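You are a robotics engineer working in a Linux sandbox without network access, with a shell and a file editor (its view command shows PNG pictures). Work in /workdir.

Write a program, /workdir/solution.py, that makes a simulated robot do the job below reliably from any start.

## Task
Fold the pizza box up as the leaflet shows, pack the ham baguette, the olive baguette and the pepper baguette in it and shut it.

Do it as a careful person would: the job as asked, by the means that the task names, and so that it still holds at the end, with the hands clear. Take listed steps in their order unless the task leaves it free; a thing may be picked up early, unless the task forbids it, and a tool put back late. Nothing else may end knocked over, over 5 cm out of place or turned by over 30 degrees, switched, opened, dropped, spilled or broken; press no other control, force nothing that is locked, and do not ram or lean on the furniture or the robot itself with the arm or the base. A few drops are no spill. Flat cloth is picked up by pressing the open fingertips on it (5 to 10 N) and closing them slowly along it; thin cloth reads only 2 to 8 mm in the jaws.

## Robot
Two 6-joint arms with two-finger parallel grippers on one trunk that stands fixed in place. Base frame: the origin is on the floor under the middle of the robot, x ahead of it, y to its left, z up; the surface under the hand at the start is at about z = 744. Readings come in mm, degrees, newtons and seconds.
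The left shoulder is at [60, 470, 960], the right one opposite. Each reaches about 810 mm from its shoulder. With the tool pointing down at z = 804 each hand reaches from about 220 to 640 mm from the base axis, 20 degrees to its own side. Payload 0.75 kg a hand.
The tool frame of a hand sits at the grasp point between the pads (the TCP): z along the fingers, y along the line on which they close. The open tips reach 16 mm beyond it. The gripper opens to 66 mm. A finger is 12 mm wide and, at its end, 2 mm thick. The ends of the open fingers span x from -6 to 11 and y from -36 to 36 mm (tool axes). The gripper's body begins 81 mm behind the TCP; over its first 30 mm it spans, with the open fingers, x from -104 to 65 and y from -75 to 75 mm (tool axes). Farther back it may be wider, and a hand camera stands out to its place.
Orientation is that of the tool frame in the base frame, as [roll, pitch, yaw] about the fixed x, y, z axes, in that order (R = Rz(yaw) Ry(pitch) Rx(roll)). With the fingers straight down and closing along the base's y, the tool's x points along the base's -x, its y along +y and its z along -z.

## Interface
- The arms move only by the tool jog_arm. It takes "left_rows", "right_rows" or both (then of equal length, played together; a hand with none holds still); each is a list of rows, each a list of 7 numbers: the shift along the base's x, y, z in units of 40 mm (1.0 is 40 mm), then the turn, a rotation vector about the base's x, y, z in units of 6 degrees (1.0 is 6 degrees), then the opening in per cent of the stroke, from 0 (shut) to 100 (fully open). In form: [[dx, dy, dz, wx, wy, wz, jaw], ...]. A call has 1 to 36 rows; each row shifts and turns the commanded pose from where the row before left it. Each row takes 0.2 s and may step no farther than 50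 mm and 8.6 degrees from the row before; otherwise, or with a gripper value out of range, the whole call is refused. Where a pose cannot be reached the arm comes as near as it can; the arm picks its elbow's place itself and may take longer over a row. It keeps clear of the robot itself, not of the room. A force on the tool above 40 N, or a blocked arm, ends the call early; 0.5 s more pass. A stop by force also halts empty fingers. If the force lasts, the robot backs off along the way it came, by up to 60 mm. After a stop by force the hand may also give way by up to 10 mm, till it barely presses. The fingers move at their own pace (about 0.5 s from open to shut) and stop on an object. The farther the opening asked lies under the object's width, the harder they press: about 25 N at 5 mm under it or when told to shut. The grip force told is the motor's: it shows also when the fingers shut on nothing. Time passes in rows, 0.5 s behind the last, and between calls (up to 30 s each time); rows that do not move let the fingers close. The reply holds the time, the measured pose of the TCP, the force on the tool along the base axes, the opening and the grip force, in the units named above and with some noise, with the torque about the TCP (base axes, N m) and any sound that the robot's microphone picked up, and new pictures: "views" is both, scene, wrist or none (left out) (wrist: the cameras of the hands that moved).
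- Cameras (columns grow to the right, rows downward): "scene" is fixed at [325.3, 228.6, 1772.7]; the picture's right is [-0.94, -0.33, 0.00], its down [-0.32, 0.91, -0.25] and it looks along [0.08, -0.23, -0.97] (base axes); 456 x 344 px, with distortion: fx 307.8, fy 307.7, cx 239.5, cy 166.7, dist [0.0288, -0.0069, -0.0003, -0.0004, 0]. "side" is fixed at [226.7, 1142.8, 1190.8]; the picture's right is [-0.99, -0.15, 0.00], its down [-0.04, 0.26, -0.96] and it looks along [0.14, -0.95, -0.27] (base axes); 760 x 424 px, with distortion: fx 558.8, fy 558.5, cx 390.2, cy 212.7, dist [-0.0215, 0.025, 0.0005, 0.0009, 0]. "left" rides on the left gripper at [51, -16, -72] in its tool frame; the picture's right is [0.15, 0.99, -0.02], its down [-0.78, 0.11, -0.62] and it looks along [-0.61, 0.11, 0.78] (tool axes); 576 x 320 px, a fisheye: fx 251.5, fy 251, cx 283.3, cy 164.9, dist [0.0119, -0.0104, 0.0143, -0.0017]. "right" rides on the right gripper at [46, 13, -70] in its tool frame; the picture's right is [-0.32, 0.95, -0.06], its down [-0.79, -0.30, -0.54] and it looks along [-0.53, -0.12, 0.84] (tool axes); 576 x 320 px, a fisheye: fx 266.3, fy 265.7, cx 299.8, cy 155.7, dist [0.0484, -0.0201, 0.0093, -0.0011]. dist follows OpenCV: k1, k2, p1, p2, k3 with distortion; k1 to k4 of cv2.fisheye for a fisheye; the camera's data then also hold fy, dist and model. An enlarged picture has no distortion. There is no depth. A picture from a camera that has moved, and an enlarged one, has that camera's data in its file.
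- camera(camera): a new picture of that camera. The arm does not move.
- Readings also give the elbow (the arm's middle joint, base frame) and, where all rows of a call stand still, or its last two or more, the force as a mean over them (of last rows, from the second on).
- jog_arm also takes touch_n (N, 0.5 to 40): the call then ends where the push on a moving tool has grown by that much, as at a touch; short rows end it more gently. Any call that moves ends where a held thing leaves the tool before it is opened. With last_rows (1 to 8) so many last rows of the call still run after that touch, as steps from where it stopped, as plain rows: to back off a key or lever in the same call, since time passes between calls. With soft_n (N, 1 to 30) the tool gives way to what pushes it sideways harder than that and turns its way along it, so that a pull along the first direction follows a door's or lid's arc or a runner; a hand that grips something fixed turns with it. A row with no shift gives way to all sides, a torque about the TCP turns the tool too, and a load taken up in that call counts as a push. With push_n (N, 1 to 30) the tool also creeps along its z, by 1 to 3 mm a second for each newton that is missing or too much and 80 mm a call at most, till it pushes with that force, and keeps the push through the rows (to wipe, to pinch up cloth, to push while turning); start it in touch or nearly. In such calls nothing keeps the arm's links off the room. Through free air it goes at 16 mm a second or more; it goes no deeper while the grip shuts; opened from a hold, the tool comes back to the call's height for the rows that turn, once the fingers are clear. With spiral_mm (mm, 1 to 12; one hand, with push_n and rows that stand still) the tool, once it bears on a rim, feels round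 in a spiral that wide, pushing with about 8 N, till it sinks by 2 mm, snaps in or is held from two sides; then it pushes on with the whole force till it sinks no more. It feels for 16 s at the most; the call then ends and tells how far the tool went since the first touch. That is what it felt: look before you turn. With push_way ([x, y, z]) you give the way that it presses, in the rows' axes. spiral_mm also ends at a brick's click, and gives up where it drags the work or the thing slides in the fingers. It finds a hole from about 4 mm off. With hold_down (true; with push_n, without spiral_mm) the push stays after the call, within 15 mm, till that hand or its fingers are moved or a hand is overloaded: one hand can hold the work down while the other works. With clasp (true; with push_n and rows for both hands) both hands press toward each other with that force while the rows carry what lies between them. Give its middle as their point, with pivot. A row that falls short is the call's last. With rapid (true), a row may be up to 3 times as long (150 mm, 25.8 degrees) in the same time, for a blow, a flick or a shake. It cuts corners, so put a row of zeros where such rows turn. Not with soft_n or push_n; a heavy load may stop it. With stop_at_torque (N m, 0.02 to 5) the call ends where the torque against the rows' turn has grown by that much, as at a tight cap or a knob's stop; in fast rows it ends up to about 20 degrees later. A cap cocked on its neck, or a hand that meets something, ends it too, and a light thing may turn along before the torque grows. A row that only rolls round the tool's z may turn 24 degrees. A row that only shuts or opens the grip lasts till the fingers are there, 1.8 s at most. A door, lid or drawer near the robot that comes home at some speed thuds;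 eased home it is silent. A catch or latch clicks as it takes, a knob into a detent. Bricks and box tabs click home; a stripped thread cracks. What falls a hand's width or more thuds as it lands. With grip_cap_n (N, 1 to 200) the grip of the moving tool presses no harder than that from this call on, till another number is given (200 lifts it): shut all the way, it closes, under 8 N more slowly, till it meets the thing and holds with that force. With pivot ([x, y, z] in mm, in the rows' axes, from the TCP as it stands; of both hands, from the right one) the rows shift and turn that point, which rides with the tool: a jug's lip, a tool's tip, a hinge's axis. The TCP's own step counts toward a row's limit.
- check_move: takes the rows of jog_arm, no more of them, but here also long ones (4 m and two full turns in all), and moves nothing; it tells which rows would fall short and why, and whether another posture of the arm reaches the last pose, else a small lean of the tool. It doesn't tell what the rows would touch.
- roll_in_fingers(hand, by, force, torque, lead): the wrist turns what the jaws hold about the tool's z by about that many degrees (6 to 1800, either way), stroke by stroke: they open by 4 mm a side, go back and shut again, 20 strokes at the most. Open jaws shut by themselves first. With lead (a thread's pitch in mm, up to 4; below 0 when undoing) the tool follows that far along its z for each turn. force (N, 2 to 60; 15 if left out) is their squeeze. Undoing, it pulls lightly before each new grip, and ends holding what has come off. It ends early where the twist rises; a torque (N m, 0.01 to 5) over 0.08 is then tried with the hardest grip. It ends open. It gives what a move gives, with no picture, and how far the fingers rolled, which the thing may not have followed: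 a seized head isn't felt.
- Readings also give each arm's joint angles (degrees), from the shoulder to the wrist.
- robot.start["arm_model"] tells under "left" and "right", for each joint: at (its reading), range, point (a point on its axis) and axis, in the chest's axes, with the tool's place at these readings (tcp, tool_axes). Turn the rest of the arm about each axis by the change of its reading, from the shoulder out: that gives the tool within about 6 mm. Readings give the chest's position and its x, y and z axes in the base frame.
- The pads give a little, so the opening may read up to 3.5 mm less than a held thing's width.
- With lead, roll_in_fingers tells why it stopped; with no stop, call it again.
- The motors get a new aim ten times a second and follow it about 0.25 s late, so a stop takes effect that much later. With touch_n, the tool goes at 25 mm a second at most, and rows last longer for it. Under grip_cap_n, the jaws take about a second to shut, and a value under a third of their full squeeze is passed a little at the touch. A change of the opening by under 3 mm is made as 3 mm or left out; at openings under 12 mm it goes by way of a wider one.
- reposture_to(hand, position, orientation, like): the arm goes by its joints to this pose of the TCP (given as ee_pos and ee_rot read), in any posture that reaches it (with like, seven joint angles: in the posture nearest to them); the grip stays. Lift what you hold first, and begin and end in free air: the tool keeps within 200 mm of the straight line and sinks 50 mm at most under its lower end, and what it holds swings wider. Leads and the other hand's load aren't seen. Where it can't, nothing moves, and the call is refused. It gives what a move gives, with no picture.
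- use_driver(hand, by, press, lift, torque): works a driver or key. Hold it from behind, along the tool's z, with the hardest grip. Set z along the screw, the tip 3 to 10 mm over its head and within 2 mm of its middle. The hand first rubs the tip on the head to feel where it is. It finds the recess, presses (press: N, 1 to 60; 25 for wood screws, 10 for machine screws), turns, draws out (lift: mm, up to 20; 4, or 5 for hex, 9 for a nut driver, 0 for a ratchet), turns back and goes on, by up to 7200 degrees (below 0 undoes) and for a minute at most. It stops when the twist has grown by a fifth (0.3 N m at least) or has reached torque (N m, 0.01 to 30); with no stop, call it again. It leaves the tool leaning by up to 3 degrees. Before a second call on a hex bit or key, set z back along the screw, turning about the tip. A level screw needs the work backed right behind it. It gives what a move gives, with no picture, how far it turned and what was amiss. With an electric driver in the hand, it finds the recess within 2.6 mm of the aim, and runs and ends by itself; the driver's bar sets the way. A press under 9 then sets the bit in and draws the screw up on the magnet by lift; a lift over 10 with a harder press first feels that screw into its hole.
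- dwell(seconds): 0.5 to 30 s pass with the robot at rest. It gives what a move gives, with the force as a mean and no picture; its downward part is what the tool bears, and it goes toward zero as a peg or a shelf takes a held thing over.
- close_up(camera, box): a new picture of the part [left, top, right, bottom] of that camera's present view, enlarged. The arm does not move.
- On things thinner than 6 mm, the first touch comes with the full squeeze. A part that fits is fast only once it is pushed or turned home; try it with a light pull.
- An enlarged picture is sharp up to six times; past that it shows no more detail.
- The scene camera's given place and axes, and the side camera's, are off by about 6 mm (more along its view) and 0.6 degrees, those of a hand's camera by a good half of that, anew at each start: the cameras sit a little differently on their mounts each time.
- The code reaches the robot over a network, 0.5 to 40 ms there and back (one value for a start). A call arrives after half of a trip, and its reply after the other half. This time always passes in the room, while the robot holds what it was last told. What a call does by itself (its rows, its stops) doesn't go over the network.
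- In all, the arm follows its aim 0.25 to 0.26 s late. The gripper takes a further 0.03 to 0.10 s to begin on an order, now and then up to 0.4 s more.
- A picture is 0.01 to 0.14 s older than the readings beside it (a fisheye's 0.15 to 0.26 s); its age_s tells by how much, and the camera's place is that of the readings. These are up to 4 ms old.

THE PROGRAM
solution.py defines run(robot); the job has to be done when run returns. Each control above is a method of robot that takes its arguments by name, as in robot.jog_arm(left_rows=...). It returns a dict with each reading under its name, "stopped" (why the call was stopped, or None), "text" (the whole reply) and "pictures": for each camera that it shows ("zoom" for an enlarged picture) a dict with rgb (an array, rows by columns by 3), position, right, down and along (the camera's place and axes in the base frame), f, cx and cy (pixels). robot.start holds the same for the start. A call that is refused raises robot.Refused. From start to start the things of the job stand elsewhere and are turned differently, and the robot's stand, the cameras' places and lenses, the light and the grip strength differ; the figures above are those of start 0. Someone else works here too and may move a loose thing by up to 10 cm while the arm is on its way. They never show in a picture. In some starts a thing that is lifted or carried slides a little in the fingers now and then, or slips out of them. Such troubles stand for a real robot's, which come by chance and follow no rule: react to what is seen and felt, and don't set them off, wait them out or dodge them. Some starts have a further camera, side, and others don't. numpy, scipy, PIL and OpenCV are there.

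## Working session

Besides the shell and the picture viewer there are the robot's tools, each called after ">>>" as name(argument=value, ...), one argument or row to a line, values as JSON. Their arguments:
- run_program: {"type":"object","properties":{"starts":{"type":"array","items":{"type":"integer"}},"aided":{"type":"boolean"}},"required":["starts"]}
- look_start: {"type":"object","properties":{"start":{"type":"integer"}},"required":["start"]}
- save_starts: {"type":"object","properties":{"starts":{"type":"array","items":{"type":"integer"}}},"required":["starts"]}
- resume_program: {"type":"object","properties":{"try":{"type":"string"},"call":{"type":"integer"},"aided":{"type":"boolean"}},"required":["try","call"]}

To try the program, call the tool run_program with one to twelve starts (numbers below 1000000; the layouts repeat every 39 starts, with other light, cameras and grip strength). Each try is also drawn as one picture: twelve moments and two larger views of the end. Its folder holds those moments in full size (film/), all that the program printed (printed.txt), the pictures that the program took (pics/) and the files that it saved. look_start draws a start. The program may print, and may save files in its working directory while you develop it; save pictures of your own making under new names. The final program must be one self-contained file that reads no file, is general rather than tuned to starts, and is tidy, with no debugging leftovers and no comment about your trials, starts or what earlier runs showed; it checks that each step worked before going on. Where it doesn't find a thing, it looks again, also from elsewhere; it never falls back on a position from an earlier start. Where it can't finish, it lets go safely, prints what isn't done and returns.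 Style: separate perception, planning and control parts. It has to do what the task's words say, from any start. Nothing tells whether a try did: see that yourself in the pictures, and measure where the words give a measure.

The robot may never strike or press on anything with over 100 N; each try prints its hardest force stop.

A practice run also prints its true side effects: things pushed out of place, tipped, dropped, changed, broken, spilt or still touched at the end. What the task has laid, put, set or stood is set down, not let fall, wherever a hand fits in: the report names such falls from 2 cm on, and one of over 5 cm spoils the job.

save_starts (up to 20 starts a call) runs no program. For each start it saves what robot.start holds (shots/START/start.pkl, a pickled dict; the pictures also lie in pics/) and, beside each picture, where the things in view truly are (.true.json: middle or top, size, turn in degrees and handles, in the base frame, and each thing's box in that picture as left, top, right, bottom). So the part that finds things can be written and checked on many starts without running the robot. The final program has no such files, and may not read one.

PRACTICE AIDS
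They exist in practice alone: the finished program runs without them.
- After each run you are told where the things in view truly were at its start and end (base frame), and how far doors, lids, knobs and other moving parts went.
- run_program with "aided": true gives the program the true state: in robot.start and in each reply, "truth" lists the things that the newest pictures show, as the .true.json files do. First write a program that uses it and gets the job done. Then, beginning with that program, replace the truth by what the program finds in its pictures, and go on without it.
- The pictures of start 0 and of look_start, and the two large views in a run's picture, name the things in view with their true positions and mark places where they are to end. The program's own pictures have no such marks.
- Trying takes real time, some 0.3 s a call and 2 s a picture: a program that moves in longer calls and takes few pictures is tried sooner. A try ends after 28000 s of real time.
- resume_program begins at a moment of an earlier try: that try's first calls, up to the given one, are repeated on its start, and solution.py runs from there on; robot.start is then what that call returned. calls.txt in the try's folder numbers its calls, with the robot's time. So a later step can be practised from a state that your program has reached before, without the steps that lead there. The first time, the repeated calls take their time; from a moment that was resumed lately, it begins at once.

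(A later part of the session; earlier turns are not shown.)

View /tmp/m.png

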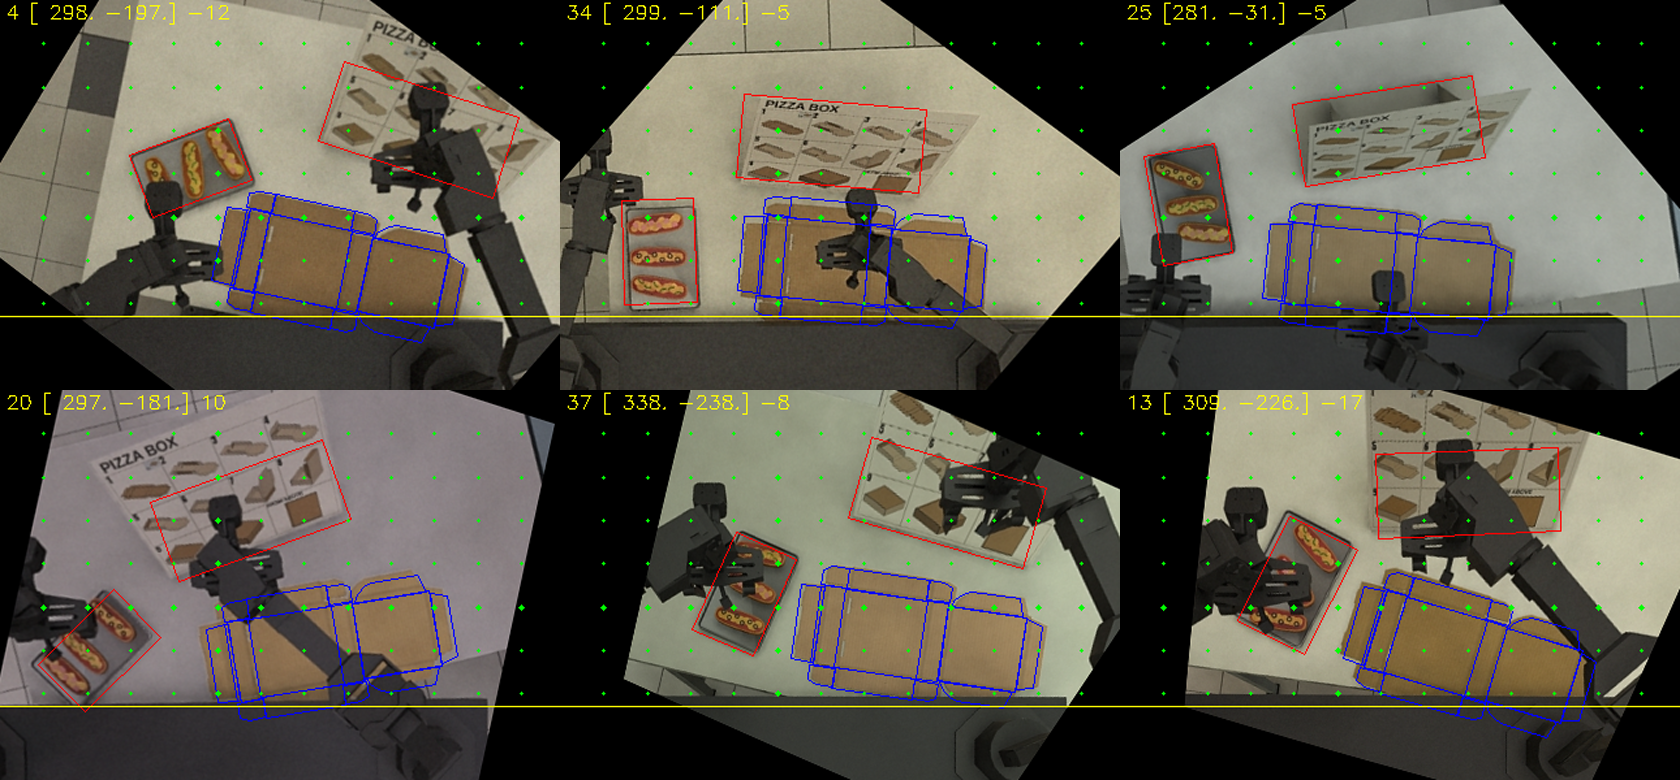

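>>> run_program(
  starts=[34,43,64,20,13,6,32,76],
  aided=true,
)

```text
start 34: the program ran to its end; ended at 1169 s after 558 calls; force stops 0; side effects: none; picture: runs/054_start34/film.png
truly, at the start (base frame, mm): pizza box middle [299.0, -111.0, 751.0], turned 175.0 degrees; ham baguette middle [402.0, 290.0, 763.0], turned 97.0 degrees; pizza box inside top [299.0, -113.0, 752.0], turned 175.0 degrees; olive baguette middle [325.0, 283.0, 763.0], turned -91.0 degrees; pepper baguette middle [256.0, 281.0, 763.0], turned -100.0 degrees; pizza box left side middle [414.0, -121.0, 751.0], turned to 0.0 degrees (shut 90.0, open 0.0); pizza box front wall middle [310.0, 9.0, 751.0], turned to -0.0 degrees (shut 90.0, open 0.0); pizza box left front ear middle [425.0, 1.0, 751.0], turned to -0.0 degrees (shut 90.0, open 0.0); pizza box wall top middle [312.0, 37.0, 751.0], turned to -0.0 degrees (shut 90.0, open 0.0); leaflet middle [571.0, -124.0, 882.0], turned -95.0 degrees; pizza box inner wall middle [315.0, 63.0, 751.0], turned to 0.0 degrees (shut 90.0, open 0.0); baking tray middle [321.0, 273.0, 754.0], turned -88.0 degrees; pizza box back wall middle [288.0, -231.0, 751.0], turned to -0.0 degrees (shut 90.0, open 0.0); pizza box right side middle [184.0, -101.0, 751.0], turned to 0.0 degrees (shut 90.0, open 0.0); pizza box left back ear middle [403.0, -241.0, 751.0], turned to 0.0 degrees (shut 90.0, open 0.0); pizza box right front ear middle [195.0, 21.0, 751.0], turned to -0.0 degrees (shut 90.0, open 0.0)
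truly, at the end (base frame, mm): pizza box middle [321.0, -31.0, 751.0], turned 173.0 degrees; ham baguette middle [402.0, 290.0, 763.0], turned 97.0 degrees; pizza box inside top [321.0, -32.0, 752.0], turned 173.0 degrees; olive baguette middle [325.0, 283.0, 763.0], turned -91.0 degrees; pepper baguette middle [256.0, 281.0, 763.0], turned -100.0 degrees; pizza box lid flap middle [285.0, -322.0, 905.0], turned to 1.0 degrees (shut 90.0, open 0.0); pizza box left lid wing middle [389.0, -239.0, 852.0], turned to 70.9 degrees (shut 90.0, open 0.0); pizza box lid middle [296.0, -236.0, 836.0], turned to 1.5 degrees (shut 90.0, open 0.0); baking tray middle [321.0, 273.0, 754.0], turned -88.0 degrees; pizza box right lid wing middle [209.0, -216.0, 853.0], turned to 86.3 degrees (shut 90.0, open 0.0); leaflet middle [574.0, -125.0, 882.0], turned -95.0 degrees; pizza box left back ear middle [374.0, -132.0, 775.0], turned to 87.5 degrees (shut 90.0, open 0.0); pizza box back wall middle [307.0, -146.0, 765.0], turned to 36.8 degrees (shut 90.0, open 0.0); pizza box right back ear middle [245.0, -116.0, 775.0], turned to 88.3 degrees (shut 90.0, open 0.0); pizza box wall top middle [332.0, 62.0, 799.0], turned to 78.7 degrees (shut 90.0, open 0.0); pizza box front wall middle [333.0, 65.0, 775.0], turned to 89.5 degrees (shut 90.0, open 0.0)
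truly, parts that move: pizza box left side turns from 90 (shut) to 0 (open) degrees: 0 at the start, 0 to 147.1 on the way, 88.7 at the end; pizza box front wall turns from 90 (shut) to 0 (open) degrees: -0 at the start, -0 to 90.9 on the way, 89.5 at the end; pizza box left front ear turns from 90 (shut) to 0 (open) degrees: -0 at the start, -29.2 to 143.2 on the way, 89.6 at the end; pizza box wall top turns from 90 (shut) to 0 (open) degrees: -0 at the start, -0 to 98.5 on the way, 78.7 at the end; pizza box inner wall turns from 90 (shut) to 0 (open) degrees: 0 at the start, 0 to 109.3 on the way, 100.3 at the end; pizza box back wall turns from 90 (shut) to 0 (open) degrees: -0 at the start, -0.5 to 89.7 on the way, 36.8 at the end; pizza box right side turns from 90 (shut) to 0 (open) degrees: 0 at the start, 0 to 148.7 on the way, 88.7 at the end; pizza box left back ear turns from 90 (shut) to 0 (open) degrees: 0 at the start, -29.2 to 150.2 on the way, 87.5 at the end

start 43: the program ran to its end; ended at 1385 s after 664 calls; force stops 0; side effects: none; picture: runs/054_start43/film.png
truly, at the start (base frame, mm): pizza box middle [298.0, -197.0, 744.0], turned 168.0 degrees; ham baguette middle [547.0, -14.0, 756.0], turned 32.0 degrees; pizza box inside top [298.0, -199.0, 745.0], turned 168.0 degrees; olive baguette middle [473.0, 127.0, 756.0], turned -156.0 degrees; pepper baguette middle [509.0, 58.0, 756.0], turned -173.0 degrees; pizza box left back ear middle [386.0, -339.0, 744.0], turned to 0.0 degrees (shut 90.0, open 0.0); pizza box left side middle [411.0, -221.0, 744.0], turned to 0.0 degrees (shut 90.0, open 0.0); pizza box back wall middle [273.0, -315.0, 744.0], turned to -0.0 degrees (shut 90.0, open 0.0); pizza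 box left lid wing middle [352.0, -453.0, 744.0], turned to 0.0 degrees (shut 90.0, open 0.0); leaflet middle [602.0, -463.0, 875.0], turned -108.0 degrees; pizza box lid middle [249.0, -428.0, 744.0], turned to 0.0 degrees (shut 90.0, open 0.0); pizza box left front ear middle [436.0, -101.0, 744.0], turned to -0.0 degrees (shut 90.0, open 0.0); pizza box inner wall middle [334.0, -26.0, 744.0], turned to 0.0 degrees (shut 90.0, open 0.0); pizza box wall top middle [328.0, -52.0, 744.0], turned to -0.0 degrees (shut 90.0, open 0.0); pizza box front wall middle [323.0, -79.0, 744.0], turned to -0.0 degrees (shut 90.0, open 0.0); pizza box right back ear middle [160.0, -291.0, 744.0], turned to 0.0 degrees (shut 90.0, open 0.0)
truly, at the end (base frame, mm): pizza box middle [307.0, -21.0, 744.0], turned -162.0 degrees; ham baguette middle [557.0, 5.0, 756.0], turned 34.0 degrees; pizza box inside top [308.0, -23.0, 745.0], turned -162.0 degrees; olive baguette middle [478.0, 145.0, 756.0], turned -154.0 degrees; pepper baguette middle [517.0, 77.0, 756.0], turned -171.0 degrees; pizza box lid flap middle [401.0, -306.0, 879.0], turned to 51.3 degrees (shut 90.0, open 0.0); pizza box right lid wing middle [291.0, -249.0, 832.0], turned to 90.6 degrees (shut 90.0, open 0.0); pizza box lid middle [375.0, -228.0, 814.0], turned to -1.0 degrees (shut 90.0, open 0.0); pizza box left lid wing middle [454.0, -195.0, 832.0], turned to 95.2 degrees (shut 90.0, open 0.0); leaflet middle [644.0, -467.0, 875.0], turned -99.0 degrees; pizza box back wall middle [344.0, -133.0, 756.0], turned to 30.7 degrees (shut 90.0, open 0.0); pizza box right back ear middle [276.0, -134.0, 768.0], turned to 82.7 degrees (shut 90.0, open 0.0); pizza box left back ear middle [399.0, -92.0, 768.0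], turned to 83.6 degrees (shut 90.0, open 0.0); pizza box left front ear middle [338.0, 87.0, 768.0], turned to 89.6 degrees (shut 90.0, open 0.0); pizza box wall top middle [278.0, 67.0, 793.0], turned to 79.1 degrees (shut 90.0, open 0.0); pizza box front wall middle [277.0, 71.0, 768.0], turned to 89.5 degrees (shut 90.0, open 0.0)
truly, parts that move: pizza box left back ear turns from 90 (shut) to 0 (open) degrees: 0 at the start, -69.5 to 143.8 on the way, 83.6 at the end; pizza box left side turns from 90 (shut) to 0 (open) degrees: 0 at the start, 0 to 158.1 on the way, 89 at the end; pizza box back wall turns from 90 (shut) to 0 (open) degrees: -0 at the start, -1.4 to 90 on the way, 30.7 at the end; pizza box left lid wing turns from 90 (shut) to 0 (open) degrees: 0 at the start, 0 to 163.5 on the way, 95.2 at the end; pizza box lid turns from 90 (shut) to 0 (open) degrees: 0 at the start, -3.2 to 12.5 on the way, -1 at the end; pizza box left front ear turns from 90 (shut) to 0 (open) degrees: -0 at the start, -69.5 to 138.1 on the way, 89.6 at the end; pizza box inner wall turns from 90 (shut) to 0 (open) degrees: 0 at the start, 0 to 108.4 on the way, 99.9 at the end; pizza box wall top turns from 90 (shut) to 0 (open) degrees: -0 at the start, -0 to 97.8 on the way, 79.1 at the end

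start 64: the program ran to its end; ended at 1139 s after 541 calls; force stops 0; side effects: none; picture: runs/054_start64/film.png
truly, at the start (base frame, mm): pizza box middle [281.0, -31.0, 748.0], turned 175.0 degrees; ham baguette middle [366.0, 316.0, 761.0], turned 83.0 degrees; pizza box inside top [281.0, -32.0, 750.0], turned 175.0 degrees; olive baguette middle [501.0, 373.0, 761.0], turned 68.0 degrees; pepper baguette middle [429.0, 343.0, 761.0], turned 96.0 degrees; pizza box left side middle [397.0, -42.0, 748.0], turned to 0.0 degrees (shut 90.0, open 0.0); pizza box left front ear middle [408.0, 80.0, 748.0], turned to -0.0 degrees (shut 90.0, open 0.0); pizza box front wall middle [293.0, 90.0, 748.0], turned to -0.0 degrees (shut 90.0, open 0.0); baking tray middle [429.0, 343.0, 752.0], turned -80.0 degrees; pizza box wall top middle [295.0, 117.0, 748.0], turned to -0.0 degrees (shut 90.0, open 0.0); pizza box left back ear middle [385.0, -161.0, 748.0], turned to 0.0 degrees (shut 90.0, open 0.0); pizza box back wall middle [270.0, -151.0, 748.0], turned to -0.0 degrees (shut 90.0, open 0.0); pizza box inner wall middle [298.0, 144.0, 748.0], turned to 0.0 degrees (shut 90.0, open 0.0); pizza box right side middle [166.0, -20.0, 748.0], turned to 0.0 degrees (shut 90.0, open 0.0); leaflet middle [599.0, -115.0, 879.0], turned -81.0 degrees; pizza box right front ear middle [178.0, 102.0, 748.0], turned to -0.0 degrees (shut 90.0, open 0.0)
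truly, at the end (base frame, mm): pizza box middle [322.0, 9.0, 748.0], turned 176.0 degrees; ham baguette middle [323.0, 65.0, 760.0], turned -6.0 degrees; pizza box inside top [322.0, 8.0, 750.0], turned 176.0 degrees; olive baguette middle [321.0, 6.0, 760.0], turned -3.0 degrees; pepper baguette middle [320.0, -54.0, 760.0], turned 176.0 degrees; baking tray middle [431.0, 344.0, 752.0], turned -81.0 degrees; pizza box wall top middle [328.0, 103.0, 797.0], turned to 79.7 degrees (shut 90.0, open 0.0); pizza box left front ear middle [391.0, 98.0, 773.0], turned to 89.6 degrees (shut 90.0, open 0.0); pizza box front wall middle [328.0, 106.0, 772.0], turned to 89.5 degrees (shut 90.0, open 0.0); pizza box inner wall middle [328.0, 99.0, 774.0], turned to 99.3 degrees (shut 90.0, open 0.0); leaflet middle [604.0, -116.0, 879.0], turned -82.0 degrees; pizza box lid flap middle [328.0, 95.0, 776.0], turned to 90.2 degrees (shut 90.0, open 0.0); pizza box left back ear middle [381.0, -88.0, 772.0], turned to 89.6 degrees (shut 90.0, open 0.0); pizza box right front ear middle [266.0, 106.0, 773.0], turned to 89.6 degrees (shut 90.0, open 0.0); pizza box back wall middle [316.0, -87.0, 772.0], turned to 90.0 degrees (shut 90.0, open 0.0); pizza box right back ear middle [251.0, -80.0, 772.0], turned to 89.6 degrees (shut 90.0, open 0.0)
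truly, parts that move: pizza box left side turns from 90 (shut) to 0 (open) degrees: 0 at the start, 0 to 158.8 on the way, 89.1 at the end; pizza box left front ear turns from 90 (shut) to 0 (open) degrees: -0 at the start, -72 to 143.3 on the way, 89.6 at the end; pizza box front wall turns from 90 (shut) to 0 (open) degrees: -0 at the start, -0 to 91.3 on the way, 89.5 at the end; pizza box wall top turns from 90 (shut) to 0 (open) degrees: -0 at the start, -0 to 98.7 on the way, 79.7 at the end; pizza box left back ear turns from 90 (shut) to 0 (open) degrees: 0 at the start, -72 to 146 on the way, 89.6 at the end; pizza box back wall turns from 90 (shut) to 0 (open) degrees: -0 at the start, -0.6 to 90.5 on the way, 90 at the end; pizza box inner wall turns from 90 (shut) to 0 (open) degrees: 0 at the start, 0 to 109.3 on the way, 99.3 at the end; pizza box right side turns from 90 (shut) to 0 (open) degrees: 0 at the start, 0 to 145.2 on the way, 89.1 at the end

start 20: the program ran to its end; ended at 1169 s after 565 calls; force stops 1, the hardest at 40 N; side effects: none; picture: runs/054_start20/film.png
truly, at the start (base frame, mm): pizza box middle [297.0, -181.0, 741.0], turned -170.0 degrees; ham baguette middle [246.0, 326.0, 754.0], turned 46.0 degrees; pizza box inside top [297.0, -183.0, 743.0], turned -170.0 degrees; olive baguette middle [365.0, 220.0, 754.0], turned 47.0 degrees; pepper baguette middle [294.0, 284.0, 754.0], turned -135.0 degrees; pizza box left side middle [411.0, -162.0, 741.0], turned to 0.0 degrees (shut 90.0, open 0.0); pizza box left front ear middle [390.0, -41.0, 741.0], turned to -0.0 degrees (shut 90.0, open 0.0); leaflet middle [623.0, -76.0, 872.0], turned -70.0 degrees; pizza box front wall middle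 [277.0, -62.0, 741.0], turned to -0.0 degrees (shut 90.0, open 0.0); pizza box left back ear middle [431.0, -280.0, 741.0], turned to 0.0 degrees (shut 90.0, open 0.0); pizza box wall top middle [272.0, -35.0, 741.0], turned to -0.0 degrees (shut 90.0, open 0.0); pizza box inner wall middle [268.0, -8.0, 741.0], turned to 0.0 degrees (shut 90.0, open 0.0); pizza box back wall middle [317.0, -300.0, 741.0], turned to -0.0 degrees (shut 90.0, open 0.0); baking tray middle [299.0, 272.0, 745.0], turned 45.0 degrees; pizza box right side middle [183.0, -200.0, 741.0], turned to 0.0 degrees (shut 90.0, open 0.0); pizza box right front ear middle [162.0, -80.0, 741.0], turned to -0.0 degrees (shut 90.0, open 0.0)
truly, at the end (base frame, mm): pizza box middle [326.0, -54.0, 741.0], turned 177.0 degrees; ham baguette middle [325.0, 0.0, 753.0], turned 177.0 degrees; pizza box inside top [326.0, -56.0, 743.0], turned 177.0 degrees; olive baguette middle [325.0, -51.0, 753.0], turned -3.0 degrees; pepper baguette middle [322.0, -118.0, 753.0], turned 177.0 degrees; baking tray middle [299.0, 273.0, 745.0], turned 45.0 degrees; pizza box left back ear middle [386.0, -151.0, 765.0], turned to 89.4 degrees (shut 90.0, open 0.0); pizza box back wall middle [321.0, -152.0, 765.0], turned to 87.5 degrees (shut 90.0, open 0.0); pizza box right back ear middle [257.0, -145.0, 765.0], turned to 89.6 degrees (shut 90.0, open 0.0); pizza box lid middle [326.0, -62.0, 787.0], turned to 93.7 degrees (shut 90.0, open 0.0); pizza box left lid wing middle [412.0, -63.0, 768.0], turned to 91.4 degrees (shut 90.0, open 0.0); leaflet middle [624.0, -76.0, 872.0], turned -70.0 degrees; pizza box left side middle [417.0, -59.0, 765.0], turned to 89.6 degrees (shut 90.0, open 0.0); pizza box wall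 top middle [330.0, 39.0, 790.0], turned to 80.4 degrees (shut 90.0, open 0.0)
truly, parts that move: pizza box left side turns from 90 (shut) to 0 (open) degrees: 0 at the start, 0 to 158.6 on the way, 89.6 at the end; pizza box left front ear turns from 90 (shut) to 0 (open) degrees: -0 at the start, -70.8 to 137.5 on the way, 89.6 at the end; pizza box front wall turns from 90 (shut) to 0 (open) degrees: -0 at the start, -0 to 91.3 on the way, 89.5 at the end; pizza box left back ear turns from 90 (shut) to 0 (open) degrees: 0 at the start, -70.8 to 151.3 on the way, 89.4 at the end; pizza box wall top turns from 90 (shut) to 0 (open) degrees: -0 at the start, -0 to 98.6 on the way, 80.4 at the end; pizza box inner wall turns from 90 (shut) to 0 (open) degrees: 0 at the start, 0 to 108.9 on the way, 98.6 at the end; pizza box back wall turns from 90 (shut) to 0 (open) degrees: -0 at the start, -0.2 to 90.5 on the way, 87.5 at the end; pizza box right side turns from 90 (shut) to 0 (open) degrees: 0 at the start, 0 to 147.6 on the way, 89.4 at the end

start 13: the program ran to its end; ended at 1519 s after 753 calls; force stops 0; side effects: none; picture: runs/054_start13/film.png
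truly, at the start (base frame, mm): pizza box middle [309.0, -226.0, 738.0], turned 163.0 degrees; ham baguette middle [443.0, 90.0, 750.0], turned -146.0 degrees; pizza box inside top [309.0, -228.0, 740.0], turned 163.0 degrees; olive baguette middle [356.0, 125.0, 750.0], turned -99.0 degrees; pepper baguette middle [518.0, 42.0, 750.0], turned -139.0 degrees; pizza box left side middle [420.0, -259.0, 738.0], turned to 0.0 degrees (shut 90.0, open 0.0); pizza box front wall middle [344.0, -110.0, 738.0], turned to -0.0 degrees (shut 90.0, open 0.0); pizza box left front ear middle [455.0, -142.0, 738.0], turned to -0.0 degrees (shut 90.0, open 0.0); pizza box wall top middle [352.0, -84.0, 738.0], turned to -0.0 degrees (shut 90.0, open 0.0); pizza box back wall middle [275.0, -342.0, 738.0], turned to -0.0 degrees (shut 90.0, open 0.0); pizza box inner wall middle [360.0, -58.0, 738.0], turned to 0.0 degrees (shut 90.0, open 0.0); pizza box left back ear middle [386.0, -374.0, 738.0], turned to 0.0 degrees (shut 90.0, open 0.0); pizza box right side middle [199.0, -193.0, 738.0], turned to 0.0 degrees (shut 90.0, open 0.0); pizza box right front ear middle [234.0, -76.0, 738.0], turned to -0.0 degrees (shut 90.0, open 0.0); baking tray middle [450.0, 93.0, 742.0], turned -117.0 degrees; pizza box right back ear middle [164.0, -308.0, 738.0], turned to 0.0 degrees (shut 90.0, open 0.0)
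truly, at the end (base frame, mm): pizza box middle [281.0, -58.0, 738.0], turned -180.0 degrees; ham baguette middle [275.0, -1.0, 749.0], turned -1.0 degrees; pizza box inside top [281.0, -60.0, 740.0], turned -180.0 degrees; olive baguette middle [284.0, -59.0, 749.0], turned 177.0 degrees; pepper baguette middle [285.0, -124.0, 749.0], turned 179.0 degrees; leaflet middle [660.0, -289.0, 869.0], turned -90.0 degrees; pizza box left back ear middle [346.0, -152.0, 763.0], turned to 89.6 degrees (shut 90.0, open 0.0); pizza box back wall middle [281.0, -155.0, 762.0], turned to 89.7 degrees (shut 90.0, open 0.0); baking tray middle [462.0, 94.0, 742.0], turned -115.0 degrees; pizza box left lid wing middle [368.0, -61.0, 764.0], turned to 87.8 degrees (shut 90.0, open 0.0); pizza box left side middle [372.0, -58.0, 762.0], turned to 89.4 degrees (shut 90.0, open 0.0); pizza box lid middle [281.0, -63.0, 783.0], turned to 92.2 degrees (shut 90.0, open 0.0)
truly, parts that move: pizza box left side turns from 90 (shut) to 0 (open) degrees: 0 at the start, 0 to 158 on the way, 89.4 at the end; pizza box front wall turns from 90 (shut) to 0 (open) degrees: -0 at the start, -0 to 90.8 on the way, 89.5 at the end; pizza box left front ear turns from 90 (shut) to 0 (open) degrees: -0 at the start, -68.9 to 127.8 on the way, 89.6 at the end; pizza box wall top turns from 90 (shut) to 0 (open) degrees: -0 at the start, -0 to 98 on the way, 79.7 at the end; pizza box back wall turns from 90 (shut) to 0 (open) degrees: -0 at the start, -0.4 to 90.5 on the way, 89.7 at the end; pizza box inner wall turns from 90 (shut) to 0 (open) degrees: 0 at the start, 0 to 108.8 on the way, 99.3 at the end; pizza box left back ear turns from 90 (shut) to 0 (open) degrees: 0 at the start, -68.9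 to 149.9 on the way, 89.6 at the end; pizza box right side turns from 90 (shut) to 0 (open) degrees: 0 at the start, 0 to 143.8 on the way, 89.4 at the end

start 6: the program ran to its end; ended at 940 s after 480 calls; force stops 2, the hardest at 40 N; side effects: none; picture: runs/054_start6/film.png
truly, at the start (base frame, mm): pizza box middle [344.0, -140.0, 734.0], turned 115.0 degrees; ham baguette middle [537.0, 272.0, 746.0], turned -157.0 degrees; pizza box inside top [343.0, -141.0, 735.0], turned 115.0 degrees; olive baguette middle [598.0, 202.0, 746.0], turned 46.0 degrees; pepper baguette middle [463.0, 323.0, 746.0], turned -145.0 degrees; pizza box right side middle [295.0, -36.0, 734.0], turned to 0.0 degrees (shut 90.0, open 0.0); pizza box right back ear middle [186.0, -87.0, 734.0], turned to 0.0 degrees (shut 90.0, open 0.0); baking tray middle [534.0, 260.0, 738.0], turned 41.0 degrees; pizza box right front ear middle [406.0, 16.0, 734.0], turned to -0.0 degrees (shut 90.0, open 0.0); pizza box back wall middle [235.0, -192.0, 734.0], turned to -0.0 degrees (shut 90.0, open 0.0); pizza box front wall middle [454.0, -89.0, 734.0], turned to -0.0 degrees (shut 90.0, open 0.0); pizza box wall top middle [478.0, -78.0, 734.0], turned to -0.0 degrees (shut 90.0, open 0.0); pizza box inner wall middle [503.0, -66.0, 734.0], turned to 0.0 degrees (shut 90.0, open 0.0); pizza box left side middle [393.0, -245.0, 734.0], turned to 0.0 degrees (shut 90.0, open 0.0); pizza box left back ear middle [284.0, -296.0, 734.0], turned to 0.0 degrees (shut 90.0, open 0.0); pizza box lid middle [130.0, -240.0, 734.0], turned to 0.0 degrees (shut 90.0, open 0.0)
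truly, at the end (base frame, mm): pizza box middle [347.0, -93.0, 734.0], turned 154.0 degrees; ham baguette middle [537.0, 272.0, 746.0], turned -157.0 degrees; pizza box inside top [346.0, -95.0, 736.0], turned 154.0 degrees; olive baguette middle [598.0, 202.0, 746.0], turned 46.0 degrees; pepper baguette middle [463.0, 323.0, 746.0], turned -145.0 degrees; pizza box left lid wing middle [339.0, -355.0, 734.0], turned to 0.2 degrees (shut 90.0, open 0.0); pizza box left back ear middle [384.0, -243.0, 758.0], turned to -12.2 degrees (shut 90.0, open 0.0); baking tray middle [534.0, 260.0, 738.0], turned 41.0 degrees; pizza box lid middle [245.0, -306.0, 734.0], turned to -0.0 degrees (shut 90.0, open 0.0); leaflet middle [677.0, -247.0, 865.0], turned -124.0 degrees; pizza box lid flap middle [197.0, -406.0, 734.0], turned to 0.0 degrees (shut 90.0, open 0.0); pizza box back wall middle [295.0, -202.0, 734.0], turned to 0.0 degrees (shut 90.0, open 0.0); pizza box left side middle [431.0, -133.0, 758.0], turned to 86.3 degrees (shut 90.0, open 0.0); pizza box right back ear middle [205.0, -158.0, 757.0], turned to -10.9 degrees (shut 90.0, open 0.0); pizza box right lid wing middle [148.0, -264.0, 734.0], turned to 0.0 degrees (shut 90.0, open 0.0); pizza box inner wall middle [419.0, 58.0, 767.0], turned to 0.5 degrees (shut 90.0, open 0.0)
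truly, parts that move: pizza box right side turns from 90 (shut) to 0 (open) degrees: 0 at the start, 0 to 145.5 on the way, 82.2 at the end; pizza box right back ear turns from 90 (shut) to 0 (open) degrees: 0 at the start, -26.1 to 0.2 on the way, -10.9 at the end; pizza box right front ear turns from 90 (shut) to 0 (open) degrees: -0 at the start, -26.2 to 132 on the way, 76.4 at the end; pizza box back wall turns from 90 (shut) to 0 (open) degrees: -0 at the start, -0.4 to 0.1 on the way, 0 at the end; pizza box front wall turns from 90 (shut) to 0 (open) degrees: -0 at the start, -0 to 91.5 on the way, 24.8 at the end; pizza box wall top turns from 90 (shut) to 0 (open) degrees: -0 at the start, -3.9 to 11 on the way, 0.1 at the end; pizza box inner wall turns from 90 (shut) to 0 (open) degrees: 0 at the start, -3.7 to 7.7 on the way, 0.5 at the end; pizza box left side turns from 90 (shut) to 0 (open) degrees: 0 at the start, 0 to 146.5 on the way, 86.3 at the end

start 32: the program ran to its end; ended at 1066 s after 533 calls; force stops 0; side effects: none; picture: runs/054_start32/film.png
truly, at the start (base frame, mm): pizza box middle [387.0, -246.0, 748.0], turned -174.0 degrees; ham baguette middle [490.0, 142.0, 761.0], turned -6.0 degrees; pizza box inside top [387.0, -248.0, 750.0], turned -174.0 degrees; olive baguette middle [549.0, 245.0, 761.0], turned 143.0 degrees; pepper baguette middle [478.0, 65.0, 761.0], turned -10.0 degrees; pizza box front wall middle [373.0, -126.0, 748.0], turned to -0.0 degrees (shut 90.0, open 0.0); pizza box wall top middle [370.0, -99.0, 748.0], turned to -0.0 degrees (shut 90.0, open 0.0); pizza box inner wall middle [367.0, -72.0, 748.0], turned to 0.0 degrees (shut 90.0, open 0.0); pizza box left front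 ear middle [488.0, -112.0, 748.0], turned to -0.0 degrees (shut 90.0, open 0.0); pizza box right front ear middle [258.0, -138.0, 748.0], turned to -0.0 degrees (shut 90.0, open 0.0); pizza box left side middle [502.0, -233.0, 748.0], turned to 0.0 degrees (shut 90.0, open 0.0); pizza box right side middle [272.0, -259.0, 748.0], turned to 0.0 degrees (shut 90.0, open 0.0); pizza box back wall middle [400.0, -366.0, 748.0], turned to -0.0 degrees (shut 90.0, open 0.0); pizza box left back ear middle [515.0, -353.0, 748.0], turned to 0.0 degrees (shut 90.0, open 0.0); pizza box right back ear middle [285.0, -379.0, 748.0], turned to 0.0 degrees (shut 90.0, open 0.0); pizza box lid middle [413.0, -481.0, 748.0], turned to 0.0 degrees (shut 90.0, open 0.0)
truly, at the end (base frame, mm): pizza box middle [316.0, -73.0, 748.0], turned 177.0 degrees; ham baguette middle [319.0, -18.0, 760.0], turned -5.0 degrees; pizza box inside top [316.0, -75.0, 750.0], turned 177.0 degrees; olive baguette middle [316.0, -73.0, 760.0], turned 175.0 degrees; pepper baguette middle [310.0, -141.0, 760.0], turned -4.0 degrees; pizza box left back ear middle [375.0, -170.0, 773.0], turned to 89.5 degrees (shut 90.0, open 0.0); pizza box back wall middle [311.0, -170.0, 773.0], turned to 89.1 degrees (shut 90.0, open 0.0); pizza box right back ear middle [246.0, -162.0, 773.0], turned to 89.5 degrees (shut 90.0, open 0.0); baking tray middle [510.0, 151.0, 753.0], turned -25.0 degrees; pizza box left lid wing middle [403.0, -81.0, 776.0], turned to 91.1 degrees (shut 90.0, open 0.0); pizza box lid middle [316.0, -79.0, 795.0], turned to 91.7 degrees (shut 90.0, open 0.0); pizza box left side middle [408.0, -78.0, 773.0], turned to 89.6 degrees (shut 90.0, open 0.0); leaflet middle [765.0,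 -303.0, 880.0], turned -102.0 degrees
truly, parts that move: pizza box front wall turns from 90 (shut) to 0 (open) degrees: -0 at the start, -0 to 91.3 on the way, 89.5 at the end; pizza box wall top turns from 90 (shut) to 0 (open) degrees: -0 at the start, -0 to 98.5 on the way, 79.7 at the end; pizza box inner wall turns from 90 (shut) to 0 (open) degrees: 0 at the start, 0 to 109.1 on the way, 99.3 at the end; pizza box left front ear turns from 90 (shut) to 0 (open) degrees: -0 at the start, -70.3 to 130.7 on the way, 89.6 at the end; pizza box right front ear turns from 90 (shut) to 0 (open) degrees: -0 at the start, -70.2 to 137.7 on the way, 89.6 at the end; pizza box left side turns from 90 (shut) to 0 (open) degrees: 0 at the start, 0 to 158.4 on the way, 89.6 at the end; pizza box right side turns from 90 (shut) to 0 (open) degrees: 0 at the start, 0 to 158.3 on the way, 89.2 at the end; pizza box back wall turns from 90 (shut) to 0 (open) degrees: -0 at the start, -0.3 to 90.5 on the way, 89.1 at the end

start 76: the program crashed; ended at 351 s after 171 calls; force stops 0; side effects: none; picture: runs/054_start76/film.png
truly, at the start (base frame, mm): pizza box middle [338.0, -238.0, 747.0], turned 172.0 degrees; ham baguette middle [436.0, 68.0, 759.0], turned -115.0 degrees; pizza box inside top [338.0, -239.0, 749.0], turned 172.0 degrees; olive baguette middle [362.0, 94.0, 759.0], turned 70.0 degrees; pepper baguette middle [513.0, 49.0, 759.0], turned 75.0 degrees; baking tray middle [430.0, 76.0, 751.0], turned -114.0 degrees; pizza box inner wall middle [364.0, -65.0, 747.0], turned to 0.0 degrees (shut 90.0, open 0.0); pizza box wall top middle [360.0, -91.0, 747.0], turned to -0.0 degrees (shut 90.0, open 0.0); pizza box front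 wall middle [356.0, -118.0, 747.0], turned to -0.0 degrees (shut 90.0, open 0.0); pizza box right front ear middle [242.0, -100.0, 747.0], turned to -0.0 degrees (shut 90.0, open 0.0); pizza box left front ear middle [470.0, -134.0, 747.0], turned to -0.0 degrees (shut 90.0, open 0.0); pizza box left side middle [453.0, -255.0, 747.0], turned to 0.0 degrees (shut 90.0, open 0.0); pizza box right side middle [224.0, -221.0, 747.0], turned to 0.0 degrees (shut 90.0, open 0.0); pizza box back wall middle [320.0, -357.0, 747.0], turned to -0.0 degrees (shut 90.0, open 0.0); pizza box left back ear middle [435.0, -374.0, 747.0], turned to 0.0 degrees (shut 90.0, open 0.0); pizza box right back ear middle [206.0, -340.0, 747.0], turned to 0.0 degrees (shut 90.0, open 0.0)
truly, at the end (base frame, mm): pizza box middle [340.0, -186.0, 748.0], turned 157.0 degrees; ham baguette middle [436.0, 69.0, 759.0], turned -115.0 degrees; pizza box inside top [339.0, -188.0, 749.0], turned 157.0 degrees; olive baguette middle [362.0, 95.0, 759.0], turned 71.0 degrees; pepper baguette middle [513.0, 51.0, 759.0], turned 75.0 degrees; pizza box left lid wing middle [341.0, -448.0, 748.0], turned to 0.0 degrees (shut 90.0, open 0.0); pizza box left back ear middle [392.0, -335.0, 771.0], turned to -35.7 degrees (shut 90.0, open 0.0); pizza box lid flap middle [201.0, -505.0, 748.0], turned to 0.0 degrees (shut 90.0, open 0.0); leaflet middle [641.0, -392.0, 879.0], turned -106.0 degrees; pizza box lid middle [246.0, -403.0, 747.0], turned to 0.0 degrees (shut 90.0, open 0.0); pizza box back wall middle [292.0, -297.0, 747.0], turned to -0.0 degrees (shut 90.0, open 0.0); pizza box left side middle [424.0, -223.0, 772.0], turned to 89.5 degrees (shut 90.0, open 0.0); pizza box right lid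 wing middle [147.0, -364.0, 748.0], turned to 0.0 degrees (shut 90.0, open 0.0)
truly, parts that move: pizza box inner wall turns from 90 (shut) to 0 (open) degrees: 0 at the start, 0 to 0 on the way, 0 at the end; pizza box wall top turns from 90 (shut) to 0 (open) degrees: -0 at the start, -0 to -0 on the way, 0 at the end; pizza box front wall turns from 90 (shut) to 0 (open) degrees: -0 at the start, -0 to 0.1 on the way, 0 at the end; pizza box right front ear turns from 90 (shut) to 0 (open) degrees: -0 at the start, -27.1 to 140 on the way, 80.8 at the end; pizza box left front ear turns from 90 (shut) to 0 (open) degrees: -0 at the start, -69.7 to 130.7 on the way, 75.6 at the end; pizza box left side turns from 90 (shut) to 0 (open) degrees: 0 at the start, 0 to 158.1 on the way, 89.5 at the end; pizza box right side turns from 90 (shut) to 0 (open) degrees: 0 at the start, 0 to 145.9 on the way, 77 at the end; pizza box back wall turns from 90 (shut) to 0 (open) degrees: -0 at the start, -0.5 to 0.1 on the way, -0 at the end
.run_path("solution.py")["run"](Robot())
  File "solution.py", line 2284, in run
    try: _run(robot)
         ~~~~^^^^^^^
  File "solution.py", line 2130, in run
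    job.achieve(*steps[0])
    ~~~~~~~~~~~^^^^^^^^^^^
  File "solution.py", line 2280, in _ach2
    say('==',len(LOG),name); _ach(self,name,*a)
                             ~~~~^^^^^^^^^^^^^^
  File "solution.py", line 2111, in achieve
    attempt()
    ~~~~~~~^^
  File "solution.py", line 2082, in <lambda>
    return name, lambda: not left(), lambda: self.fold(make_strokes, hold_strokes, left())
                                             ~~~~~~~~~^^^^^^^^^^^^^^^^^^^^^^^^^^^^^^^^^^^^
  File "solution.py", line 1937, in fold
    plan = self.plan(lambda planner: min(planner.with_holder(make_strokes(self.box.at_origin(), panel), make_holds)
                                         for panel in panels))
  File "solution.py", line 1901, in plan
    self.look_round()
    ~~~~~~~~~~~~~~~^^
  File "solution.py", line 1844, in look_round
    if (eyes.tracker and eyes.update([eyes.close_up(self.box.surface())])) or eyes.find_box():
                                                                              ~~~~~~~~~~~~~^^
  File "solution.py", line 852, in find_box
    self.find_folds(views, {name: (-15, angle + 30) for name, angle in list(box.folds.items())[1:]} | self.unsure)
    ~~~~~~~~~~~~~~~^^^^^^^^^^^^^^^^^^^^^^^^^^^^^^^^^^^^^^^^^^^^^^^^^^^^^^^^^^^^^^^^^^^^^^^^^^^^^^^^^^^^^^^^^^^^^^^
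  File "solution.py", line 829, in find_folds
    folds, margin = find_fold(self.tracker.box, [view.picture for view in views], name, spans)
                    ~~~~~~~~~^^^^^^^^^^^^^^^^^^^^^^^^^^^^^^^^^^^^^^^^^^^^^^^^^^^^^^^^^^^^^^^^^
  File "solution.py", line 2260, in find_fold
    a,m=_ff(box,pictures,name,sp); say(f'  fold {name}: {a[name]:.0f} ({m:.0f}) true {TF[name]:.0f}',*(f'{k} {v:.0f}/{TF[k]:.0f}' for k,v in list(a.items())[1:])); return a,m
        ~~~^^^^^^^^^^^^^^^^^^^^^^
  File "solution.py", line 638, in find_fold
    return dict(zip(names, best)), fine.max() - coarse[np.abs((options - best).sum(1)) > 12].max()
                                                ~~~~~~~~~~~~~~~~~~~~~~~~~~~~~~~~~~~~~~~~~~~~~~~~^^
    return umr_maximum(a, axis, None, out, keepdims, initial, where)
ValueError: zero-size array to reduction operation maximum which has no identity
```

```bash
cd /workdir && ./sum '054*' | cut -c1-700
```

```text
054_start13
  [211 locking front wall] 224:s63/94; !the box is not as it was;
  [406 creasing wings] near wing 77/140(12); near wing 89/164(12); far wing 83/147(23);
  [609 packing pepper] !stopped in row 4 (left hand): the held thing;
  [648 shutting box] 694:s5/6; !the box is not as it was; flap 78/89(14); flap 68/88(9); far wing 77/88(7); DONE
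054_start20
  [52 raising sides] #119r the forc; !stopped in row 4 (right hand): the force on ;
  [383 creasing wings] far wing 80/145(17); back 15/29(51);
  [518 shutting box] flap 63/86(19); far wing 81/91(6); DONE
054_start32
  [374 creasing wings] near wing 86/144(31); far wing 92/156(22);
  [485 shutting box] flap 68/88(27); far wing 75/91(20); DONE
054_start34
  [0 finding things] 6:l0/0;
  [52 raising sides] !the hands find no room;
  [406 creasing wings] NOT DONE (it does not come right).
054_start43
  [53 raising sides] !the hands find no room; 142:s25/156; !the box is not as it was; 145:s46/224; near -16/2(8);
  [599 packing ham] !the hands find no room; NOT DONE (it does not come right).
054_start6
  [189 locking front wall] #202l the forc; !stopped in row 3 (left hand): the force on t; 205:s31/146; #240l the forc; !stopped in row 1 (left hand): the force on t; 243:s57/141; rim 90/1(4); inner 90/1(4); rim 90/1(5); inner 87/1(8); rim 90/1(13); inner 87/1(10); rim 90/1(18); inner 87/1(13); front 84/52(4); front 90/38(4); front 81/38(11); near front ear 87/76(4); rim 92/0(6); inner 89/0(5); front 80/27(13); near front ear 87/76(4); front 81/25(6); near front ear 87/76(4); NOT DONE (it does not come right).
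054_start64
  [493 shutting box] flap 68/90(11); far wing 74/90(10); near wing 76/88(8); DONE
054_start76
  [167 raising front wall] 169:s109/162; 171:s107/162
```

```bash
cd /workdir && sed -n '/turning the wings/,$p' runs/054_start34/out.txt | grep -v "^ *fold \(far\|near\) .* ear" | cut -c1-190 | head -60; cat part show; sed -n 1,200p dev/dbg.py | grep -n "def " 
```

```text
== 361 turning the wings in
 plan near wing P=1 0.0s None
 plan far wing P=1 0.4s 1.3 [313. -10.] 2 right sc1.0 [ 114. -247.] hold [-25. -66.] [-0.2 -0.4]
366 see True s161/163 l22/31 r35/57 d 0 -3 0 -0 far back ear:92/88
370 set t805 box=315,-12,2 Lbe=88 bw=35 lid=4 Lw=123 flap=-4 | 1 1 -0 w2 g32 p0
377 see True s68/68 l14/15 r13/13 d 0 -2 0 -0 far back ear:92/88
  fold back: 38 (82) true 37 lid -2/-1
  fold flap: -3 (4) true -1
  fold far wing: 72 (23) true 71
  fold near wing: -4 (11) true 0
377 see True s158/161 l21/24 r53/60 d 0 -2 0 -1 far back ear:92/88 near wing:-4/0
 plan near wing P=1 0.0s None
379 see True s197/203 d 0 -2 0 -1 far back ear:92/88 near wing:-4/0
381 room 4s -3,-7,-1 1,0,-0 164 h2,-2,-0 o3,-1,-1 p3,1,-0
 plan near wing P=151 0.6s 2.7 [314. -13.] 19 right sc1.0 [-114. -252.] hold [-25. -66.] [-0.1 -0.4]
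385 see True s145/149 l26/26 d 0 -2 0 -1 far back ear:92/88 near wing:-4/0
390 see True s157/173 l26/26 d 1 -2 0 -1 far back ear:92/88 near wing:-4/0
 plan near wing P=1 0.4s 1.4 [315. -13.] 18 right sc1.0 [-114. -253.] hold [-25. -66.] [-0.3 -0.4]
395 see True s155/184 l33/42 r108/144 d 1 -3 0 -0 far back ear:92/88 near wing:-4/0
399 set t860 box=315,-13,19 bw=27 lid=8 Rw=122 flap=-1 | 1 1 1 w2 g31 p0
406 see True s71/72 l13/15 r0/0 d 0 -1 0 -0 far back ear:92/88
  fold back: 34 (107) true 34 lid 0/-1
  fold flap: -3 (5) true -1
  fold far wing: 74 (25) true 71
  fold near wing: 73 (38) true 70
406 see True s167/186 l43/48 r55/63 d 1 -3 0 -0 far back ear:92/88
== 406 creasing the wings
 plan near wing P=1 0.4s 1.4 [316. -15.] 19 right sc0.0 [ -94. -256.] hold [-25. -66.] [-0.3 -0.4]
 plan far wing P=1 0.0s None
411 see True s165/186 l29/32 r38/61 d 1 -3 0 -0 far back ear:92/88
416 set t895 box=315,-15,19 bw=40 lid=2 Rw=70 | 1 0 0 w10 g0 p2
423 see True s67/70 l13/15 r0/0 d 0 -1 0 -1 far back ear:92/88
  fold back: 38 (120) true 37 lid 1/2
  fold flap: -1 (14) true -1
  fold far wing: 75 (21) true 71
  fold near wing: 75 (27) true 70
423 see True s157/184 l34/40 r53/87 d 1 -3 0 -1 far back ear:92/88 near back ear:92/88
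 plan near wing P=1 0.5s 1.4 [316. -18.] 19 right sc0.0 [ -97. -249.] hold [-25. -66.] [-0.3 -0.4]
 plan far wing P=1 0.0s None
428 see True s154/181 l30/34 r75/101 d 1 -3 0 -1 far back ear:92/88 near back ear:92/88
433 set t926 box=316,-19,20 Rw=152 flap=1 | -2 1 -1 w11 g6 p2
440 see True s69/70 l14/16 r27/36 d 0 -1 0 -1 flap:-2/1 far back ear:92/88 near wing:73/86
  fold back: 35 (64) true 36 lid 2/1
  fold flap: -2 (10) true 1
  fold far wing: 74 (20) true 71
  fold near wing: 88 (24) true 86
440 see True s153/184 l39/45 r55/82 d 1 -3 1 -0 far back ear:93/88 near back ear:92/88
 plan far wing P=1 0.0s None
442 see True s183/201 d 1 -1 1 -1 far back ear:93/88 near back ear:92/88
444 room 3s 2,5,1 -15,0,-1 164 h2,-1,-1 o3,-1,-1 p3,1,-0
 plan far wing P=234 0.7s 3.6 [316. -19.] -8 right sc0.0 [  94. -254.] hold [  0. -66.] [-0.1 -0.5]
448 see True s155/172 l74/76 d 1 -2 1 -1 far back ear:93/88 near back ear:92/88
453 see True s137/142 l77/79 d -0 -2 1 -0 far back ear:93/88 near back ear:92/88
 plan far wing P=1 0.4s 1.8 [316. -20.] -8 right sc0.0 [  94. -255.] hold [-25. -66.] [-0.  -0.3]
459 see True s150/151 l30/32 r49/78 d 0 -1 1 -0 far back ear:93/88 near back ear:92/88
464 set t989 box=316,-19,-7 Lw=71 | 0 2 1 w10 g0 p2
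471 see True s76/76 l14/19 r39/60 d 0 -1 1 -1 far back ear:92/88 near back ear:92/88
  fold back: 41 (28) true 37 lid -3/2
  fold flap: -9 (2) true 1
  fold far wing: 71 (17) true 71
#!/bin/bash
./show $1 | grep -v "stops so far[^,]*, the hardest at [0-9]* N'\]$" | awk -v a=$2 -v b=$3 '{n=($1=="#"||$1=="==")?$2:$1; if(n+0>0)c=n+0; if(c>=a&&c<=b)print}' | cut -c1-${4:-120}
#!/bin/bash
cat /workdir/runs/$1/out.txt | tr -s ' ' | sed 's/\.0\([], ]\)/\1/g; s/; the commanded pose is now the measured one//; s/ (the readings are from after the stop)//; s/-0 /0 /g; s/see True //'
5:def say(*a): builtins.print(*a,file=OUT,flush=True)
7:def _logged(self,control,**kw):
17:def savelog(): LOG.append(dict(LOG[-1],job=jobstate(),st={h:dict(LOG[-1]['st'][h],zero=a.zero_error) for h,a in JOB[0].rig.arms.items()})); pickle.dump(LOG,open('log.pkl','wb'))
18:def _proj(p,X):
21:def tstate(r):
24:def keep(p,name):
26:def snap(rig,name,at,size=250,cam='side',arm=None):
37:def truebox(r):
41:    def ok(m):
45:def tbox(rig):
48:def delta(r):
56:def tell(rig,name,arm):
58:def ang(rig,s):
65:def _resumed(self,robot):
75:def _wh2(self,strokes,*a,**k):
80:def _note(self,key,arm):
86:def jobstate():
90:def mkblock(d):
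93:def _ji2(self,robot):
103:def _view2(self,camera,data):
106:def record(eyes,views,**more):
110:def _fit2(self,views,*a,**k):
113:def versus(job):
```

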